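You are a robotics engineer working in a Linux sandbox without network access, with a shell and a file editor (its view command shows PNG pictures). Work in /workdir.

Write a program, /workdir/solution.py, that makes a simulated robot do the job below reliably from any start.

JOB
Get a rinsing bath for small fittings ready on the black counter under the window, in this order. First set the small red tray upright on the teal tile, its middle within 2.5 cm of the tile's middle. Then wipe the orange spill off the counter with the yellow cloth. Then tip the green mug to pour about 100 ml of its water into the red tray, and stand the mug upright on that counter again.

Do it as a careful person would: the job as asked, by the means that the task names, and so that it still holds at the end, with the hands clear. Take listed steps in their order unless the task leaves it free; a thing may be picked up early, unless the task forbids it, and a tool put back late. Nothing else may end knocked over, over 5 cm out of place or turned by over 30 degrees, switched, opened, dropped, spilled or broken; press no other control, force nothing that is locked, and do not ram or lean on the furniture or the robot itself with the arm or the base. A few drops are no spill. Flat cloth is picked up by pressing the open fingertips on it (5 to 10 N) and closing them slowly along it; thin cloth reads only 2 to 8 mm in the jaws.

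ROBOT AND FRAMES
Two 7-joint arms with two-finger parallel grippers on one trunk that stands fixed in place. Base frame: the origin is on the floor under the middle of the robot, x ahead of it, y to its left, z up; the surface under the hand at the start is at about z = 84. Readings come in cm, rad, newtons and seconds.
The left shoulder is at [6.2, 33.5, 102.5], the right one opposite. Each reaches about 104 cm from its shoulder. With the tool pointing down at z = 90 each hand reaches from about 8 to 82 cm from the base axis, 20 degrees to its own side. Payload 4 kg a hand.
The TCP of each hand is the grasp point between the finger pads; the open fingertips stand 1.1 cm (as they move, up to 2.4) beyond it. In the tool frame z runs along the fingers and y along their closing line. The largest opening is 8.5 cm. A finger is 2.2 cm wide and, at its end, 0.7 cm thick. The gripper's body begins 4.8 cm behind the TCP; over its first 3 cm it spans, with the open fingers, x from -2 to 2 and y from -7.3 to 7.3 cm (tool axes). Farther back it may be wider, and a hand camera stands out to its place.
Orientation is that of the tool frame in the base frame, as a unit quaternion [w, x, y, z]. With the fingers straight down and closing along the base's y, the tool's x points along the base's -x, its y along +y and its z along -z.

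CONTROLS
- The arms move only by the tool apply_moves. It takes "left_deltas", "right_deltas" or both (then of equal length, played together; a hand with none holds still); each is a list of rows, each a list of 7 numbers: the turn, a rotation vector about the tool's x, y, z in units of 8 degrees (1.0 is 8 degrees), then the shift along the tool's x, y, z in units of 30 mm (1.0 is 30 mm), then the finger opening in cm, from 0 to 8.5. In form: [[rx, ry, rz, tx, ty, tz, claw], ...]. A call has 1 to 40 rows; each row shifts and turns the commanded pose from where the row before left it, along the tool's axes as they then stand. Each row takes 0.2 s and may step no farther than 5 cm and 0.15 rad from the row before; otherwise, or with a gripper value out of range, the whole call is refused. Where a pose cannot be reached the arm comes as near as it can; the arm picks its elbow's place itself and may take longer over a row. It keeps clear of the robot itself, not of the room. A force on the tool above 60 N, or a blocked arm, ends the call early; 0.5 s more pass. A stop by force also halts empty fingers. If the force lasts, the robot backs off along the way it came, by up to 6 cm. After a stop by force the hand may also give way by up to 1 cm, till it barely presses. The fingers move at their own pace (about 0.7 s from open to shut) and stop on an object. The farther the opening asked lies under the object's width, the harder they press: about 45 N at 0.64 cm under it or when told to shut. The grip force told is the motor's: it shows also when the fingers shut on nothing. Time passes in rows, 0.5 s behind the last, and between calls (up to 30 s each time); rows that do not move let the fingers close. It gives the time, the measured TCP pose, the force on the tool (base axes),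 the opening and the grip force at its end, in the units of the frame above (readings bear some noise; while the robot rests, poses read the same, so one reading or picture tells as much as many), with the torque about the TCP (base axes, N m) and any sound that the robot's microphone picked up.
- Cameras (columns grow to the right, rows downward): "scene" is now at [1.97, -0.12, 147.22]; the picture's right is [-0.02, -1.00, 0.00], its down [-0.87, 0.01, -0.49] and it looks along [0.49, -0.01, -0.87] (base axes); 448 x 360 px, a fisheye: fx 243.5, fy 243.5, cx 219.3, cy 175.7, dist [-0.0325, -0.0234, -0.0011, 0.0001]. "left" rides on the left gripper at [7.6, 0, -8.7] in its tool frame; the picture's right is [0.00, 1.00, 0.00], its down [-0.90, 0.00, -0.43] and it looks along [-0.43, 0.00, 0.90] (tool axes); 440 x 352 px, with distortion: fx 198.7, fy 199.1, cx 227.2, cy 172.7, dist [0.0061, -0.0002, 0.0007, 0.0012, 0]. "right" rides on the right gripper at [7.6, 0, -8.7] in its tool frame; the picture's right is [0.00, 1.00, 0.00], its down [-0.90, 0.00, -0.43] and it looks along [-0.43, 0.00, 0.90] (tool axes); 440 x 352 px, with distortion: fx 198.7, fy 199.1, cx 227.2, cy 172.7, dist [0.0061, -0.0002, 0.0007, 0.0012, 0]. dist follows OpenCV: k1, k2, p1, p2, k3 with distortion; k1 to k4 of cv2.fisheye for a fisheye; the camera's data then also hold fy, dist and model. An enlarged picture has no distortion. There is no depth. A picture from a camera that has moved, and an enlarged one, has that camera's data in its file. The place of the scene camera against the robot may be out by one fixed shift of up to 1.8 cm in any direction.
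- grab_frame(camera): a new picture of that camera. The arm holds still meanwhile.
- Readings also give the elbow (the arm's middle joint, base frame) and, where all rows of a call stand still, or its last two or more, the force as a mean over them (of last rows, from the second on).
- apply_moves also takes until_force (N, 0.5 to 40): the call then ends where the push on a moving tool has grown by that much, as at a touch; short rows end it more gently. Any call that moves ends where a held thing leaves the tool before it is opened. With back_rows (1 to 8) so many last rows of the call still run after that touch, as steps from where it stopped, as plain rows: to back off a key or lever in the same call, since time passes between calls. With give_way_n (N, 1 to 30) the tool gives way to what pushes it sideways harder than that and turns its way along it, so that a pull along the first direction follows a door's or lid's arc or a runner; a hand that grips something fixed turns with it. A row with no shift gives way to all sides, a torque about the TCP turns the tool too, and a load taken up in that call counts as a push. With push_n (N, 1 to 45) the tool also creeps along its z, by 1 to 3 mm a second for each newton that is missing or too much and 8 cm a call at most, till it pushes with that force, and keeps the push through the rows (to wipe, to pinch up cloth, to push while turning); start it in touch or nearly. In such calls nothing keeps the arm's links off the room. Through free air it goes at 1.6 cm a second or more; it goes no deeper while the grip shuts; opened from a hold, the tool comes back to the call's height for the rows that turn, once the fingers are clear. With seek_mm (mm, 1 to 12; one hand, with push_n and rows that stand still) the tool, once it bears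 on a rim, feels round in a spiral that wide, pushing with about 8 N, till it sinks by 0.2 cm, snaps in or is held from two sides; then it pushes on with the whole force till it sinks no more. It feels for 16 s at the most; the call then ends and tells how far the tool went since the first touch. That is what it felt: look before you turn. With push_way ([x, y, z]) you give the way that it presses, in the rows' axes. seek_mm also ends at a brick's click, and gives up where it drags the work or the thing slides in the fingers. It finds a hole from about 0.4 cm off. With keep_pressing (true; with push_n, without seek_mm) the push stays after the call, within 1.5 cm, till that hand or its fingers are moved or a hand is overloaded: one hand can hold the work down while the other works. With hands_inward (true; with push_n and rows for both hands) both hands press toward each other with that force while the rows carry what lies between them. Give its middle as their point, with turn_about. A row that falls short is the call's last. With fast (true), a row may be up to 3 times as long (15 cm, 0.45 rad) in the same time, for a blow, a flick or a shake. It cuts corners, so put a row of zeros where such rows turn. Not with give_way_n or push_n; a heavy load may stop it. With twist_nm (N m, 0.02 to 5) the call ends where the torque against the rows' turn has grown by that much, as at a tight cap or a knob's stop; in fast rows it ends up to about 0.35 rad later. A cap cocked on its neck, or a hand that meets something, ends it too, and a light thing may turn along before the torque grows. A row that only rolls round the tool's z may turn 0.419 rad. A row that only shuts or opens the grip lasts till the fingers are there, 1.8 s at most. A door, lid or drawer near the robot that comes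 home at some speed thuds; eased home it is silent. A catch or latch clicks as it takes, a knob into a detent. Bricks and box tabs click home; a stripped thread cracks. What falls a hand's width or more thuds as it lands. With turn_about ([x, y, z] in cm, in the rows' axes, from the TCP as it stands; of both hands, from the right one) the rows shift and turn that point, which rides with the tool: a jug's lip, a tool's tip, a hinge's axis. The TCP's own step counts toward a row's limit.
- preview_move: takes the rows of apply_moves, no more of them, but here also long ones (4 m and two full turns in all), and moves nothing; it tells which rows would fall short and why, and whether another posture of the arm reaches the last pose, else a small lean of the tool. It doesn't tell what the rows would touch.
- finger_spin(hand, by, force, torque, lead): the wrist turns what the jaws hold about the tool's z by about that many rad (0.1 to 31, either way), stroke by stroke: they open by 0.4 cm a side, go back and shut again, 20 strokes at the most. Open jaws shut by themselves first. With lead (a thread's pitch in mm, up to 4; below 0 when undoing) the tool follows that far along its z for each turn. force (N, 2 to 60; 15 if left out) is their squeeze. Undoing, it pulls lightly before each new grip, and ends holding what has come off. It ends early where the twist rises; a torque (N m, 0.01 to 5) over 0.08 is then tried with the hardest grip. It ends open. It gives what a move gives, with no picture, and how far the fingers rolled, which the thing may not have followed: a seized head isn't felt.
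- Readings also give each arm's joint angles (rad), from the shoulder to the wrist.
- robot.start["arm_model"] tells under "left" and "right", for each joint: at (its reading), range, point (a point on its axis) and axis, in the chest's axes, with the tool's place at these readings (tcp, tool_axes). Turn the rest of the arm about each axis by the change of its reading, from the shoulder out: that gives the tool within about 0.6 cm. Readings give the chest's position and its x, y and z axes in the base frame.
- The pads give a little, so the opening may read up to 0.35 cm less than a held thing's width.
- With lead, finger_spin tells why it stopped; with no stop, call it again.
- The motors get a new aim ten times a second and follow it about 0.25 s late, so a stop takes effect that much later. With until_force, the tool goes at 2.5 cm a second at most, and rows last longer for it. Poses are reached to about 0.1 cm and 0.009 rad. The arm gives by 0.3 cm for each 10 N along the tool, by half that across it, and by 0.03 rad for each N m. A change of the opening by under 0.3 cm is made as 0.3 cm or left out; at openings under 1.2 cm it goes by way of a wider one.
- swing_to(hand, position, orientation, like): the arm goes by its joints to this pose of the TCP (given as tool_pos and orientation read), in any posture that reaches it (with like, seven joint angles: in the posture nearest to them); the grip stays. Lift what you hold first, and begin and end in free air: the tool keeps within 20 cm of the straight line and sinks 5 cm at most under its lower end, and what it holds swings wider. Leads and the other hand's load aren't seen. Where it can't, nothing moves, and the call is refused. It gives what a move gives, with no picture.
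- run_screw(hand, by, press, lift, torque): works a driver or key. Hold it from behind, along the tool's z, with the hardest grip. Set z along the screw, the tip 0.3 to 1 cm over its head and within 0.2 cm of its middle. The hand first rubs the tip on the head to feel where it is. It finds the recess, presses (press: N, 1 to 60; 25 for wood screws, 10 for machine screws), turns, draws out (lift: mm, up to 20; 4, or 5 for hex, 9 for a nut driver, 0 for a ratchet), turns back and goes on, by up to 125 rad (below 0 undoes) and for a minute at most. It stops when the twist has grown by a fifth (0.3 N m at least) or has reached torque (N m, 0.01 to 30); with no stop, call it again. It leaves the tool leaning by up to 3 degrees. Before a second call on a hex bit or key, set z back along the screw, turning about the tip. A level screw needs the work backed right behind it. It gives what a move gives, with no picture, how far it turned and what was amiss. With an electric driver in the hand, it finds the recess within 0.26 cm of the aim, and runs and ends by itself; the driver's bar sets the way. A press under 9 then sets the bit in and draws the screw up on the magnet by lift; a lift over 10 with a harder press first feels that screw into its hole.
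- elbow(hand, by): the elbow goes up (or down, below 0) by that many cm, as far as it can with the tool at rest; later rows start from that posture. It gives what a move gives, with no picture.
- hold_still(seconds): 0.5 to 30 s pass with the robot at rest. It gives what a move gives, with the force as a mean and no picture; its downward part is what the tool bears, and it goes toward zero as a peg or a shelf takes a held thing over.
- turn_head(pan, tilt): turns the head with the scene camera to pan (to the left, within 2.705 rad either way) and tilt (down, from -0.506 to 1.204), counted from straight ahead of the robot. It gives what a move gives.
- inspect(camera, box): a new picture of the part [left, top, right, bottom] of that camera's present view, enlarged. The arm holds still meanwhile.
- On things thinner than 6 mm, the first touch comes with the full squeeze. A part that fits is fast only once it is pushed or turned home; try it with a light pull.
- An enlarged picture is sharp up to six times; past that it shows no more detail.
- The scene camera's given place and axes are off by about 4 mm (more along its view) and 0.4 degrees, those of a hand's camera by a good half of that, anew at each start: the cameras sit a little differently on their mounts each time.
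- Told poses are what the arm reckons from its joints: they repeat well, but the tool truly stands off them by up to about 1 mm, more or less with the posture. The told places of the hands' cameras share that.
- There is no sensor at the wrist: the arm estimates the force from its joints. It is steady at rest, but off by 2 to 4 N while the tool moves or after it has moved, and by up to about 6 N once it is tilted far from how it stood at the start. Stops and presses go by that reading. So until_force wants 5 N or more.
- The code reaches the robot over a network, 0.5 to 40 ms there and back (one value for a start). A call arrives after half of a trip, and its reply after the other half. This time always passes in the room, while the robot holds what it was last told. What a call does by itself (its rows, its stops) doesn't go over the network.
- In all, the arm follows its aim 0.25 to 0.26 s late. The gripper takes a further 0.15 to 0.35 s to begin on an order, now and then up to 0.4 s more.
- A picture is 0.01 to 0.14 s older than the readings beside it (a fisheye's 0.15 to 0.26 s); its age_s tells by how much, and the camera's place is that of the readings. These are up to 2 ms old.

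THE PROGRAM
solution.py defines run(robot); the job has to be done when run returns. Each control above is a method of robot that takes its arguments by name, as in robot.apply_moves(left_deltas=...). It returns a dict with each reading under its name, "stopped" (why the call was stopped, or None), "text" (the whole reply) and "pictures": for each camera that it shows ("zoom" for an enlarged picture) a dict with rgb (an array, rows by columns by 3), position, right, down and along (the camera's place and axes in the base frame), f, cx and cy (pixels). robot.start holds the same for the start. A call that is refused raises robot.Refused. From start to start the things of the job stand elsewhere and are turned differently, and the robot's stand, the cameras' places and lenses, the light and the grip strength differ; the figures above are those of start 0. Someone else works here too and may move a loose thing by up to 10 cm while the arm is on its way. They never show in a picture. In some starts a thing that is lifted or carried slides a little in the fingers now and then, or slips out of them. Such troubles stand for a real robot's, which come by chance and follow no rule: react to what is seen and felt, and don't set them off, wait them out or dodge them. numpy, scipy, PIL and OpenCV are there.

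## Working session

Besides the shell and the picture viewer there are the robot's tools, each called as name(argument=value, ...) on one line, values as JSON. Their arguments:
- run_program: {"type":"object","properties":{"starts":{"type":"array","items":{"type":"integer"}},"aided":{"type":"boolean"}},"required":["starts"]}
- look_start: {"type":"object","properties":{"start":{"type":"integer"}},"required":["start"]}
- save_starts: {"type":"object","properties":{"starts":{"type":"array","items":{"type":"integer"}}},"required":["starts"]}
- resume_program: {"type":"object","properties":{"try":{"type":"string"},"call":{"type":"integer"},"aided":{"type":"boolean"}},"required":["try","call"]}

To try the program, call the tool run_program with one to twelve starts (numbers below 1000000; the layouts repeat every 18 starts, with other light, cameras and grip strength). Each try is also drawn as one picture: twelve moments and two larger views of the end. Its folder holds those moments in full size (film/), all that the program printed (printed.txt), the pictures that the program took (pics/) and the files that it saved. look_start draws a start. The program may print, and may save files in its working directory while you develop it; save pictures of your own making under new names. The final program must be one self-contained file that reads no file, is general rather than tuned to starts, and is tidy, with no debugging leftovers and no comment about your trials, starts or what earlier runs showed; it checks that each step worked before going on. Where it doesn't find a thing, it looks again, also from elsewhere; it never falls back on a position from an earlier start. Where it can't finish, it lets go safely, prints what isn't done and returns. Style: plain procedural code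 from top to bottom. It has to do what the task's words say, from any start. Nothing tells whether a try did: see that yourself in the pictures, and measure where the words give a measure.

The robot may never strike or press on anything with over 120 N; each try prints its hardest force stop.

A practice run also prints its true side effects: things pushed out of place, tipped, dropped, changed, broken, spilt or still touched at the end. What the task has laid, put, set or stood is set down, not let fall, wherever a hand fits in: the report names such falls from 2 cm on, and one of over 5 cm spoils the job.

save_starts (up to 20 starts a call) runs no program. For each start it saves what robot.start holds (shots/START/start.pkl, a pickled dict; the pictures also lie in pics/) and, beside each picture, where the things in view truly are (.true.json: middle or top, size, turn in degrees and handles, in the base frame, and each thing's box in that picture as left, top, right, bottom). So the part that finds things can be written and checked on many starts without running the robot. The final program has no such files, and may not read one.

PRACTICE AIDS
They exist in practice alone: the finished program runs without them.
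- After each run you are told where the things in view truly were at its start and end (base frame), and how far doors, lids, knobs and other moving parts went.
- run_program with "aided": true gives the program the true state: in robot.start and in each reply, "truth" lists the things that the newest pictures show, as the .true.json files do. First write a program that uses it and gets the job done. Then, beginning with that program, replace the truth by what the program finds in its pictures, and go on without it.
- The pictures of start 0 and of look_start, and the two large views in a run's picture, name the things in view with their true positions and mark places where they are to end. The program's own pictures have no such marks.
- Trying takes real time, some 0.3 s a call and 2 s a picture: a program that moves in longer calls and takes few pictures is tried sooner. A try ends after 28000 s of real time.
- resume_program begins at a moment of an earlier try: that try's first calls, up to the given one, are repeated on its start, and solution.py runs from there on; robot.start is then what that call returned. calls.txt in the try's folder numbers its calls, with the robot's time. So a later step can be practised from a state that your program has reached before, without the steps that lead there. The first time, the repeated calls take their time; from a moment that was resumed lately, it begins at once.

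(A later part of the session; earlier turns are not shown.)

run_program(starts=[14,4,7,8,12,15,17,21,24,27,28,29], aided=true)

```text
start 14: the program ran to its end; ended at 248 s after 168 calls; force stops 0; side effects: none; picture: runs/015_start14/film.png
truly, at the start (base frame, cm): tag tray middle [88.4, -23.3, 85.7], turned -90.0 degrees; wall tile middle [67.4, -19.6, 84.4], turned 129.0 degrees; polishing cloth middle [65.1, 24.8, 84.1], its own corners [[51.8, 38.5, 84.1], [51.4, 12.5, 84.1], [77.7, 11.7, 84.1], [78.1, 37.8, 84.1]], 100% lying open; mug middle [91.1, 12.0, 90.0], turned -24.0 degrees; window counter top [68.0, -25.0, 84.0], turned -90.0 degrees
truly, at the end (base frame, cm): tag tray middle [67.5, -19.8, 86.6], turned -75.0 degrees; wall tile middle [67.4, -19.6, 84.4], turned 129.0 degrees; polishing cloth middle [64.5, 25.1, 84.5], its own corners [[50.3, 36.1, 84.1], [55.0, 19.5, 84.0], [72.5, 16.2, 84.1], [76.6, 35.5, 84.1]], 67% lying open; mug middle [53.0, -1.6, 90.0], turned -11.0 degrees; window counter top [68.0, -25.0, 84.0], turned -90.0 degrees
truly, parts that move: third window base cupboard door turns from 0 (shut) to 92 (open) degrees: 0 at the start, 0 to 0 on the way, 0 at the end
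poured 100.68580815097968

start 4: the program ran to its end; ended at 196 s after 151 calls; force stops 0; side effects: none; picture: runs/015_start4/film.png
truly, at the start (base frame, cm): tag tray middle [80.1, -35.2, 85.7], turned -90.0 degrees; wall tile middle [36.7, -31.8, 84.4], turned -176.0 degrees; polishing cloth middle [55.1, 44.9, 84.1], its own corners [[41.8, 58.5, 84.1], [41.4, 32.5, 84.1], [67.7, 31.7, 84.1], [68.1, 57.8, 84.1]], 100% lying open; mug middle [62.9, 5.7, 90.0], turned 146.0 degrees; window counter top [58.0, -5.0, 84.0], turned -90.0 degrees; counter cloth middle [55.1, -55.2, 84.1], its own corners [[41.8, -41.5, 84.1], [41.4, -67.5, 84.1], [67.7, -68.3, 84.1], [68.0, -42.2, 84.1]], 100% lying open
truly, at the end (base frame, cm): tag tray middle [37.1, -31.8, 86.6], turned -120.0 degrees; wall tile middle [36.7, -31.8, 84.4], turned -176.0 degrees; polishing cloth middle [56.0, 43.6, 84.5], its own corners [[39.0, 47.9, 84.1], [52.4, 32.7, 84.0], [66.7, 43.6, 84.1], [63.0, 58.7, 84.1]], 71% lying open; mug middle [50.3, -14.5, 90.0], turned 126.0 degrees; window counter top [58.0, -5.0, 84.0], turned -90.0 degrees; counter cloth middle [55.1, -55.2, 84.1], its own corners [[41.8, -41.5, 84.1], [41.4, -67.5, 84.1], [67.7, -68.3, 84.1], [68.0, -42.2, 84.1]], 100% lying open
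truly, parts that move: third window base cupboard door turns from 0 (shut) to 92 (open) degrees: 0 at the start, 0 to 0 on the way, 0 at the end
poured 92.70751108736111

start 7: the program ran to its end; ended at 221 s after 162 calls; force stops 0; side effects: none; picture: runs/015_start7/film.png
truly, at the start (base frame, cm): tag tray middle [87.7, -45.0, 85.7], turned -90.0 degrees; wall tile middle [46.1, -33.3, 84.4], turned -21.0 degrees; polishing cloth middle [60.1, 29.9, 84.1], its own corners [[46.8, 43.5, 84.1], [46.4, 17.5, 84.1], [72.7, 16.7, 84.1], [73.1, 42.8, 84.1]], 100% lying open; mug middle [83.1, -10.9, 90.0], turned 137.0 degrees; window counter top [63.0, -20.0, 84.0], turned -90.0 degrees
truly, at the end (base frame, cm): tag tray middle [46.3, -33.3, 86.6], turned -60.0 degrees; wall tile middle [46.1, -33.3, 84.4], turned -21.0 degrees; polishing cloth middle [59.8, 29.3, 84.7], its own corners [[45.1, 39.1, 84.1], [52.3, 22.1, 84.1], [72.9, 25.7, 85.1], [68.6, 41.8, 84.1]], 67% lying open; mug middle [61.0, -17.6, 90.0], turned 165.0 degrees; window counter top [63.0, -20.0, 84.0], turned -90.0 degrees; counter cloth middle [60.1, -70.2, 84.1], its own corners [[46.8, -56.5, 84.1], [46.4, -82.5, 84.1], [72.7, -83.3, 84.1], [73.0, -57.2, 84.1]], 100% lying open
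truly, parts that move: third window base cupboard door turns from 0 (shut) to 92 (open) degrees: 0 at the start, 0 to 0 on the way, 0 at the end
poured 106.98451902418631

start 8: the program ran to its end; ended at 241 s after 173 calls; force stops 0; side effects: none; picture: runs/015_start8/film.png
truly, at the start (base frame, cm): tag tray middle [74.9, -46.1, 85.7], turned -90.0 degrees; wall tile middle [58.0, -29.2, 84.4], turned 175.0 degrees; polishing cloth middle [60.1, 24.9, 84.1], its own corners [[46.8, 38.5, 84.1], [46.4, 12.5, 84.1], [72.7, 11.7, 84.1], [73.1, 37.8, 84.1]], 100% lying open; mug middle [65.2, -5.7, 90.0], turned 156.0 degrees; window counter top [63.0, -25.0, 84.0], turned -90.0 degrees
truly, at the end (base frame, cm): tag tray middle [58.3, -29.3, 86.6], turned -75.0 degrees; wall tile middle [58.0, -29.2, 84.4], turned 175.0 degrees; polishing cloth middle [59.3, 25.8, 84.5], its own corners [[43.7, 29.5, 84.1], [48.0, 18.6, 84.1], [66.6, 16.5, 84.1], [67.3, 39.4, 84.1]], 68% lying open; mug middle [74.3, -12.8, 90.0], turned 158.0 degrees; window counter top [63.0, -25.0, 84.0], turned -90.0 degrees; counter cloth middle [60.1, -75.2, 84.1], its own corners [[46.8, -61.5, 84.1], [46.4, -87.5, 84.1], [72.7, -88.3, 84.1], [73.0, -62.2, 84.1]], 100% lying open
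truly, parts that move: third window base cupboard door turns from 0 (shut) to 92 (open) degrees: 0 at the start, 0 to 0 on the way, 0 at the end
poured 97.88974718639477

start 12: the program ran to its end; ended at 246 s after 171 calls; force stops 0; side effects: none; picture: runs/015_start12/film.png
truly, at the start (base frame, cm): tag tray middle [78.3, -14.4, 85.7], turned -90.0 degrees; wall tile middle [43.9, -34.1, 84.4], turned 49.0 degrees; polishing cloth middle [60.1, 29.9, 84.1], its own corners [[46.8, 43.5, 84.1], [46.4, 17.5, 84.1], [72.7, 16.7, 84.1], [73.1, 42.8, 84.1]], 100% lying open; mug middle [80.3, 4.6, 90.0], turned 117.0 degrees; window counter top [63.0, -20.0, 84.0], turned -90.0 degrees
truly, at the end (base frame, cm): tag tray middle [44.1, -33.9, 86.6], turned -75.0 degrees; wall tile middle [43.9, -34.1, 84.4], turned 49.0 degrees; polishing cloth middle [60.5, 30.0, 84.8], its own corners [[46.2, 38.0, 84.1], [55.1, 20.4, 84.0], [71.8, 23.9, 84.1], [71.2, 40.4, 84.1]], 62% lying open; mug middle [61.4, -16.5, 90.0], turned 145.0 degrees; window counter top [63.0, -20.0, 84.0], turned -90.0 degrees; counter cloth middle [60.1, -70.2, 84.1], its own corners [[46.8, -56.5, 84.1], [46.4, -82.5, 84.1], [72.7, -83.3, 84.1], [73.0, -57.2, 84.1]], 100% lying open
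truly, parts that move: third window base cupboard door turns from 0 (shut) to 92 (open) degrees: 0 at the start, 0 to 0 on the way, 0 at the end
poured 103.88522511507779

start 15: the program ran to its end; ended at 253 s after 194 calls; force stops 0; side effects: none; picture: runs/015_start15/film.png
truly, at the start (base frame, cm): tag tray middle [76.4, -39.9, 85.7], turned -90.0 degrees; wall tile middle [54.1, -51.9, 84.4], turned -113.0 degrees; polishing cloth middle [60.1, 19.9, 84.1], its own corners [[46.8, 33.5, 84.1], [46.4, 7.5, 84.1], [72.7, 6.7, 84.1], [73.1, 32.8, 84.1]], 100% lying open; mug middle [73.2, -11.6, 90.0], turned -59.0 degrees; window counter top [63.0, -30.0, 84.0], turned -90.0 degrees
truly, at the end (base frame, cm): tag tray middle [53.9, -52.2, 86.6], turned -120.0 degrees; wall tile middle [54.1, -51.9, 84.4], turned -113.0 degrees; polishing cloth middle [61.0, 20.5, 84.7], its own corners [[51.7, 34.6, 84.1], [52.3, 14.5, 84.0], [61.2, 7.6, 84.1], [74.6, 28.4, 84.1]], 67% lying open; mug middle [64.7, -29.8, 90.0], turned -58.0 degrees; window counter top [63.0, -30.0, 84.0], turned -90.0 degrees
truly, parts that move: third window base cupboard door turns from 0 (shut) to 92 (open) degrees: 0 at the start, 0 to 0 on the way, 0 at the end
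poured 102.46838129491574

start 17: the program ran to its end; ended at 237 s after 171 calls; force stops 0; side effects: none; picture: runs/015_start17/film.png
truly, at the start (base frame, cm): tag tray middle [76.8, -43.2, 85.7], turned -90.0 degrees; wall tile middle [57.2, -35.8, 84.4], turned 133.0 degrees; polishing cloth middle [65.1, 29.8, 84.1], its own corners [[51.8, 43.5, 84.1], [51.4, 17.5, 84.1], [77.7, 16.7, 84.1], [78.1, 42.8, 84.1]], 100% lying open; mug middle [69.7, -2.0, 90.0], turned -44.0 degrees; window counter top [68.0, -20.0, 84.0], turned -90.0 degrees
truly, at the end (base frame, cm): tag tray middle [57.4, -35.7, 86.6], turned -75.0 degrees; wall tile middle [57.2, -35.8, 84.4], turned 133.0 degrees; polishing cloth middle [64.8, 29.1, 84.6], its own corners [[51.3, 41.0, 84.1], [61.5, 20.2, 84.0], [70.1, 18.0, 84.1], [77.4, 38.5, 84.1]], 70% lying open; mug middle [60.7, -17.4, 90.0], turned -12.0 degrees
poured 112.24481542686324

start 21: the program ran to its end; ended at 223 s after 174 calls; force stops 0; side effects: none; picture: runs/015_start21/film.png
truly, at the start (base frame, cm): tag tray middle [75.6, -34.4, 85.7], turned -90.0 degrees; wall tile middle [34.9, -31.8, 84.4], turned 136.0 degrees; polishing cloth middle [50.1, 39.9, 84.1], its own corners [[36.8, 53.5, 84.1], [36.4, 27.5, 84.1], [62.7, 26.7, 84.1], [63.1, 52.8, 84.1]], 100% lying open; mug middle [68.5, 1.5, 90.0], turned 50.0 degrees; window counter top [53.0, -10.0, 84.0], turned -90.0 degrees; counter cloth middle [50.1, -60.1, 84.1], its own corners [[36.8, -46.5, 84.1], [36.4, -72.5, 84.1], [62.7, -73.3, 84.1], [63.0, -47.2, 84.1]], 100% lying open
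truly, at the end (base frame, cm): tag tray middle [35.2, -32.0, 86.6], turned -60.0 degrees; wall tile middle [34.9, -31.8, 84.4], turned 136.0 degrees; polishing cloth middle [50.4, 38.6, 84.8], its own corners [[38.3, 51.5, 84.1], [45.7, 31.0, 84.0], [58.6, 29.3, 84.1], [64.0, 46.3, 84.1]], 65% lying open; mug middle [49.2, -16.2, 90.0], turned 47.0 degrees; window counter top [53.0, -10.0, 84.0], turned -90.0 degrees; counter cloth middle [50.1, -60.1, 84.1], its own corners [[36.8, -46.5, 84.1], [36.4, -72.5, 84.1], [62.7, -73.3, 84.1], [63.0, -47.2, 84.1]], 100% lying open
truly, parts that move: third window base cupboard door turns from 0 (shut) to 92 (open) degrees: 0 at the start, 0 to 0 on the way, 0 at the end
poured 90.4214108747842

start 24: the program ran to its end; ended at 576 s after 505 calls; force stops 0; side effects: none; picture: runs/015_start24/film.png
truly, at the start (base frame, cm): tag tray middle [84.6, -25.8, 85.7], turned -90.0 degrees; wall tile middle [41.8, -37.4, 84.4], turned -119.0 degrees; polishing cloth middle [60.1, 29.9, 84.1], its own corners [[46.8, 43.5, 84.1], [46.4, 17.5, 84.1], [72.7, 16.7, 84.1], [73.1, 42.8, 84.1]], 100% lying open; mug middle [51.1, -10.2, 90.0], turned 61.0 degrees; window counter top [63.0, -20.0, 84.0], turned -90.0 degrees
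truly, at the end (base frame, cm): tag tray middle [42.1, -37.4, 86.6], turned -75.0 degrees; wall tile middle [41.8, -37.4, 84.4], turned -119.0 degrees; polishing cloth middle [59.9, 29.2, 84.5], its own corners [[45.8, 41.0, 84.3], [53.2, 21.9, 84.0], [71.5, 17.6, 84.1], [71.7, 39.2, 84.1]], 69% lying open; mug middle [60.4, -24.8, 90.0], turned 56.0 degrees; window counter top [63.0, -20.0, 84.0], turned -90.0 degrees; counter cloth middle [60.1, -70.2, 84.1], its own corners [[46.8, -56.5, 84.1], [46.4, -82.5, 84.1], [72.7, -83.3, 84.1], [73.0, -57.2, 84.1]], 100% lying open
FAILED

start 27: the program ran to its end; ended at 288 s after 220 calls; force stops 0; side effects: none; picture: runs/015_start27/film.png
truly, at the start (base frame, cm): tag tray middle [82.1, -28.4, 85.7], turned -90.0 degrees; wall tile middle [49.3, -48.2, 84.4], turned 131.0 degrees; polishing cloth middle [60.1, 24.9, 84.1], its own corners [[46.8, 38.5, 84.1], [46.4, 12.5, 84.1], [72.7, 11.7, 84.1], [73.1, 37.8, 84.1]], 100% lying open; mug middle [80.6, -14.0, 90.0], turned -9.0 degrees; window counter top [63.0, -25.0, 84.0], turned -90.0 degrees
truly, at the end (base frame, cm): tag tray middle [49.3, -48.4, 86.6], turned -90.0 degrees; wall tile middle [49.3, -48.2, 84.4], turned 131.0 degrees; polishing cloth middle [60.3, 24.5, 84.5], its own corners [[47.3, 37.1, 84.1], [52.8, 22.7, 84.1], [66.7, 10.0, 84.1], [73.4, 33.9, 84.1]], 74% lying open; mug middle [63.6, -30.5, 90.0], turned -26.0 degrees; window counter top [63.0, -25.0, 84.0], turned -90.0 degrees; counter cloth middle [60.1, -75.2, 84.1], its own corners [[46.8, -61.5, 84.1], [46.4, -87.5, 84.1], [72.7, -88.3, 84.1], [73.0, -62.2, 84.1]], 100% lying open
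truly, parts that move: third window base cupboard door turns from 0 (shut) to 92 (open) degrees: 0 at the start, 0 to 0 on the way, 0 at the end
poured 114.80986554760936

start 28: the program ran to its end; ended at 240 s after 179 calls; force stops 0; side effects: none; picture: runs/015_start28/film.png
truly, at the start (base frame, cm): tag tray middle [80.6, -33.7, 85.7], turned -90.0 degrees; wall tile middle [63.4, -8.5, 84.4], turned 95.0 degrees; polishing cloth middle [60.1, 24.9, 84.1], its own corners [[46.8, 38.5, 84.1], [46.4, 12.5, 84.1], [72.7, 11.7, 84.1], [73.1, 37.8, 84.1]], 100% lying open; mug middle [83.9, 21.5, 90.0], turned -174.0 degrees; window counter top [63.0, -25.0, 84.0], turned -90.0 degrees
truly, at the end (base frame, cm): tag tray middle [63.9, -8.2, 86.6], turned -80.0 degrees; wall tile middle [63.4, -8.5, 84.4], turned 95.0 degrees; polishing cloth middle [58.6, 25.6, 84.3], its own corners [[43.4, 36.3, 84.1], [49.7, 16.1, 84.1], [69.2, 13.2, 84.0], [69.4, 36.3, 84.1]], 72% lying open; mug middle [49.7, 3.5, 90.0], turned -162.0 degrees; window counter top [63.0, -25.0, 84.0], turned -90.0 degrees; counter cloth middle [60.1, -75.2, 84.1], its own corners [[46.8, -61.5, 84.1], [46.4, -87.5, 84.1], [72.7, -88.3, 84.1], [73.0, -62.2, 84.1]], 100% lying open
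poured 97.42853857371207

start 29: the program ran to its end; ended at 246 s after 168 calls; force stops 0; side effects: none; picture: runs/015_start29/film.png
truly, at the start (base frame, cm): tag tray middle [74.8, -35.7, 85.7], turned -90.0 degrees; wall tile middle [37.5, 7.2, 84.4], turned -128.0 degrees; polishing cloth middle [50.1, 49.9, 84.1], its own corners [[36.8, 63.5, 84.1], [36.4, 37.5, 84.1], [62.7, 36.7, 84.1], [63.1, 62.8, 84.1]], 100% lying open; mug middle [57.6, 2.6, 90.0], turned -162.0 degrees; window counter top [53.0, 0.0, 84.0], turned -90.0 degrees; counter cloth middle [50.1, -50.1, 84.1], its own corners [[36.8, -36.5, 84.1], [36.4, -62.5, 84.1], [62.7, -63.3, 84.1], [63.0, -37.2, 84.1]], 100% lying open
truly, at the end (base frame, cm): tag tray middle [37.5, 7.4, 86.6], turned -60.0 degrees; wall tile middle [37.5, 7.2, 84.4], turned -128.0 degrees; polishing cloth middle [50.3, 48.7, 84.8], its own corners [[37.8, 49.2, 84.1], [48.7, 46.8, 84.0], [52.3, 43.4, 84.1], [59.6, 55.2, 84.1]], 39% lying open; mug middle [57.8, 3.1, 90.0], turned -158.0 degrees; window counter top [53.0, 0.0, 84.0], turned -90.0 degrees; counter cloth middle [50.1, -50.1, 84.1], its own corners [[36.8, -36.5, 84.1], [36.4, -62.5, 84.1], [62.7, -63.3, 84.1], [63.0, -37.2, 84.1]], 100% lying open
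poured 106.44349264165577
```

```bash
cd /workdir && wc -l src/*.py && cat dev/brief.sh && tail -c 5000 runs/015_start24/log.txt
```

```text
  155 src/a_head.py
  358 src/b_vision.py
  237 src/c_motion.py
  171 src/d_tray.py
  248 src/f_mug.py
  141 src/g_wipe.py
   20 src/x_debug.py
   16 src/z_run.py
 1346 total
#!/bin/bash
for d in /workdir/runs/$1*; do echo "== $d"; grep -v '^[0-9]*   \. .*\]  *$' $d/log.txt | grep -v 'the force on the tool changed' | grep -E "${2:-.}" | sed 's/1\.6, //g' | cut -c1-${W:-150}; done

514   . right [44.16, -45.04, 102.28] F [1.2, -1.3, -3.0] w 0.32 18.00 q [-0.6, 0.3, -0.4, 1.6, 0.1, 1.3, 0.5]  
514    true mug [ 43.01 -40.66  97.8 ] 59.00 1 
514    true mug [ 43.01 -40.66  97.8 ] 59.00 1 
518   . right [62.27, -27.24, 99.58] F [0.0, -1.7, -1.5] w 0.32 17.80 q [-0.1, 0.7, -0.4, 1.1, 0.2, 1.4, -0.1]  
523   . right [62.38, -27.37, 94.49] F [-0.8, -1.9, -1.3] w 0.32 18.30 q [-0.1, 0.7, -0.4, 1.2, 0.2, 1.3, -0.1] STOP stopped in row 21 (right hand): the force on the tool changed by as much as was asked; the commanded pose now lies on the row's line, as far along as  
525   . right [62.28, -27.25, 94.49] F [0.3, -2.5, -0.2] w 3.20 0.00 q [-0.1, 0.7, -0.4, 1.2, 0.2, 1.3, -0.1]  
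526   . right [62.3, -27.33, 99.46] F [-0.9, -1.7, 0.4] w 3.20 0.00 q [-0.1, 0.7, -0.4, 1.1, 0.2, 1.4, -0.1]  
527   . right [62.33, -27.31, 103.07] F [1.0, -2.1, 0.9] w 3.20 0.00 q [-0.1, 0.7, -0.4, 1.0, 0.2, 1.5, -0.1]  
529   . right [47.05, -43.1, 108.75] F [-1.3, -1.8, 0.1] w 8.51 0.20 q [-0.5, 0.3, -0.3, 1.4, 0.1, 1.4, -0.1]  
531   . right [31.6, -58.94, 114.51] F [-0.9, -2.1, 1.3] w 8.51 0.00 q [-0.8, 0.0, -0.0, 1.5, -0.0, 1.5, 0.0]  
534   . right [37.73, -37.26, 103.98] F [-1.3, -2.7, 1.2] w 8.51 0.20 q [-0.6, -0.3, -0.3, 2.2, -0.2, 0.8, 0.2]  
534 tray [ 42.24 -37.35  -1.32] tile [ 41.88 -37.27   1.07]
534    true tag tray [ 42.1 -37.4  86.6] -75.00 0 
534    true wall tile [ 41.8 -37.4  84.4] -119.00 0 
537   . right [56.56, -23.69, 103.82] F [-1.2, -1.6, 0.2] w 8.51 0.00 q [-0.3, 0.3, -0.6, 1.7, 0.2, 0.8, -0.2]  
537 mug [ 61.56 -22.76  -2.2 ]
537    true mug [ 61.59 -22.78  90.  ] 53.00 0 
537 pour plans [0.1, 0.1, 0.2] (0.11388973432884512, 'right', 1.8235015441964224, 1, 0.0)
539   . right [56.54, -23.6, 103.94] F [-1.9, -2.8, 0.2] w 8.51 0.10 q [-0.3, 0.3, -0.6, 1.7, 0.3, 0.8, -0.2]  
539 gauge [-0.01 -0.02 -0.03] 1.00
539 water 4.79 72 72 [-0.03  0.03]
539 WATER 228.24 228.24 0.00 None
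540   . right [44.04, -41.37, 109.23] F [-1.4, 1.8, 1.2] w 8.51 0.10 q [-0.6, 0.0, -0.4, 1.7, -0.0, 1.1, -0.1]  
542   . right [31.59, -58.99, 114.48] F [0.7, -0.4, 1.0] w 8.51 0.00 q [-0.9, 0.0, -0.1, 1.5, 0.0, 1.5, 0.0]  
542 pour plan right [104.48  50.     3.58]
546   . right [62.65, -27.16, 99.36] F [0.1, -0.5, 0.0] w 3.20 0.00 q [-0.1, 0.7, -0.4, 1.0, 0.2, 1.4, 0.0]  
546 hover sees [ 61.61 -22.82  -2.25] [ 61.56 -22.76  -2.2 ]
548   . right [62.47, -27.58, 94.45] F [0.6, -1.5, 3.0] w 3.20 0.10 q [-0.1, 0.7, -0.4, 1.2, 0.2, 1.3, -0.0]  
550   . right [62.47, -27.57, 94.46] F [0.6, -1.1, 3.0] w 0.39 19.00 q [-0.1, 0.7, -0.4, 1.2, 0.2, 1.3, -0.0]  
550 grasp fit [ 0.22 -0.  ] 0.83
550    true mug [ 61.56 -23.06  90.  ] 54.00 0 
552   . right [62.46, -27.43, 96.1] F [-0.8, -1.5, -2.1] w 0.39 18.60 q [-0.1, 0.7, -0.4, 1.1, 0.2, 1.3, -0.0]  
552 grasp fit [ 0.39 -0.01] 0.79
552    true mug [ 61.66 -22.96  91.6 ] 54.00 1 
554   . right [55.53, -34.2, 102.57] F [-0.9, -0.8, -1.8] w 0.39 18.60 q [-0.3, 0.5, -0.4, 1.3, 0.1, 1.4, 0.1]  
554 grasp fit [ 0.37 -0.01] 0.79
554    true mug [ 54.53 -29.74  98.  ] 55.00 1 
556   . right [47.03, -42.32, 102.36] F [0.5, -2.0, -1.1] w 0.39 18.70 q [-0.6, 0.3, -0.4, 1.5, 0.1, 1.3, 0.4]  
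556 grasp fit [ 0.26 -0.  ] 0.75
556    true mug [ 45.97 -37.9   97.8 ] 57.00 1 
557   . right [44.19, -44.94, 102.41] F [0.0, -0.2, -4.8] w 0.28 17.70 q [-0.7, 0.3, -0.4, 1.6, 0.1, 1.3, 0.5]  
557    true mug [ 43.11 -40.46  97.5 ] 59.00 1 
557    true mug [ 43.11 -40.46  97.5 ] 59.00 1 
561   . right [62.51, -27.42, 99.54] F [-0.8, -2.7, -0.7] w 0.28 17.60 q [-0.1, 0.7, -0.4, 1.1, 0.2, 1.4, -0.0]  
565   . right [62.49, -27.55, 95.31] F [-0.1, -1.8, -1.0] w 0.28 17.30 q [-0.1, 0.7, -0.4, 1.1, 0.2, 1.3, -0.0] STOP stopped in row 17 (right hand): the force on the tool changed by as much as was asked; the commanded pose now lies on the row's line, as far along as  
567   . right [62.48, -27.5, 95.33] F [-1.0, -2.2, 1.5] w 3.20 0.10 q [-0.1, 0.7, -0.4, 1.2, 0.2, 1.3, -0.0]  
568   . right [62.49, -27.47, 100.34] F [-0.3, -2.5, -1.2] w 3.20 0.00 q [-0.1, 0.7, -0.4, 1.0, 0.2, 1.4, -0.0]  
569   . right [62.52, -27.48, 102.92] F [-1.9, -2.5, 0.0] w 3.20 0.10 q [-0.1, 0.7, -0.4, 1.0, 0.2, 1.5, -0.0]  
571   . right [47.06, -43.29, 108.78] F [0.6, -1.4, 1.3] w 8.49 0.10 q [-0.5, 0.2, -0.3, 1.5, 0.1, 1.4, -0.1]  
573   . right [31.75, -58.95, 114.5] F [-0.5, -1.2, 1.4] w 8.49 0.10 q [-0.8, 0.0, -0.0, 1.5, 0.0, 1.5, 0.0]  
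576   . right [37.56, -37.06, 103.94] F [-1.6, -1.7, 0.7] w 8.49 0.00 q [-0.6, -0.3, -0.3, 2.2, -0.2, 0.8, 0.2]  
576 tray [ 42.26 -37.36  -1.32] tile [ 41.89 -37.26   1.07]
576    true tag tray [ 42.1 -37.4  86.6] -75.00 0 
576    true wall tile [ 41.8 -37.4  84.4] -119.00 0 
576 Traceback (most recent call last):
  File "solution.py", line 1340, in run
    print("poured", pour_water(robot, tray))
                    ~~~~~~~~~~^^^^^^^^^^^^^
  File "solution.py", line 1167, in pour_water
    raise RuntimeError("the tray hasn't got its 100 ml")
RuntimeError: the tray hasn't got its 100 ml
```

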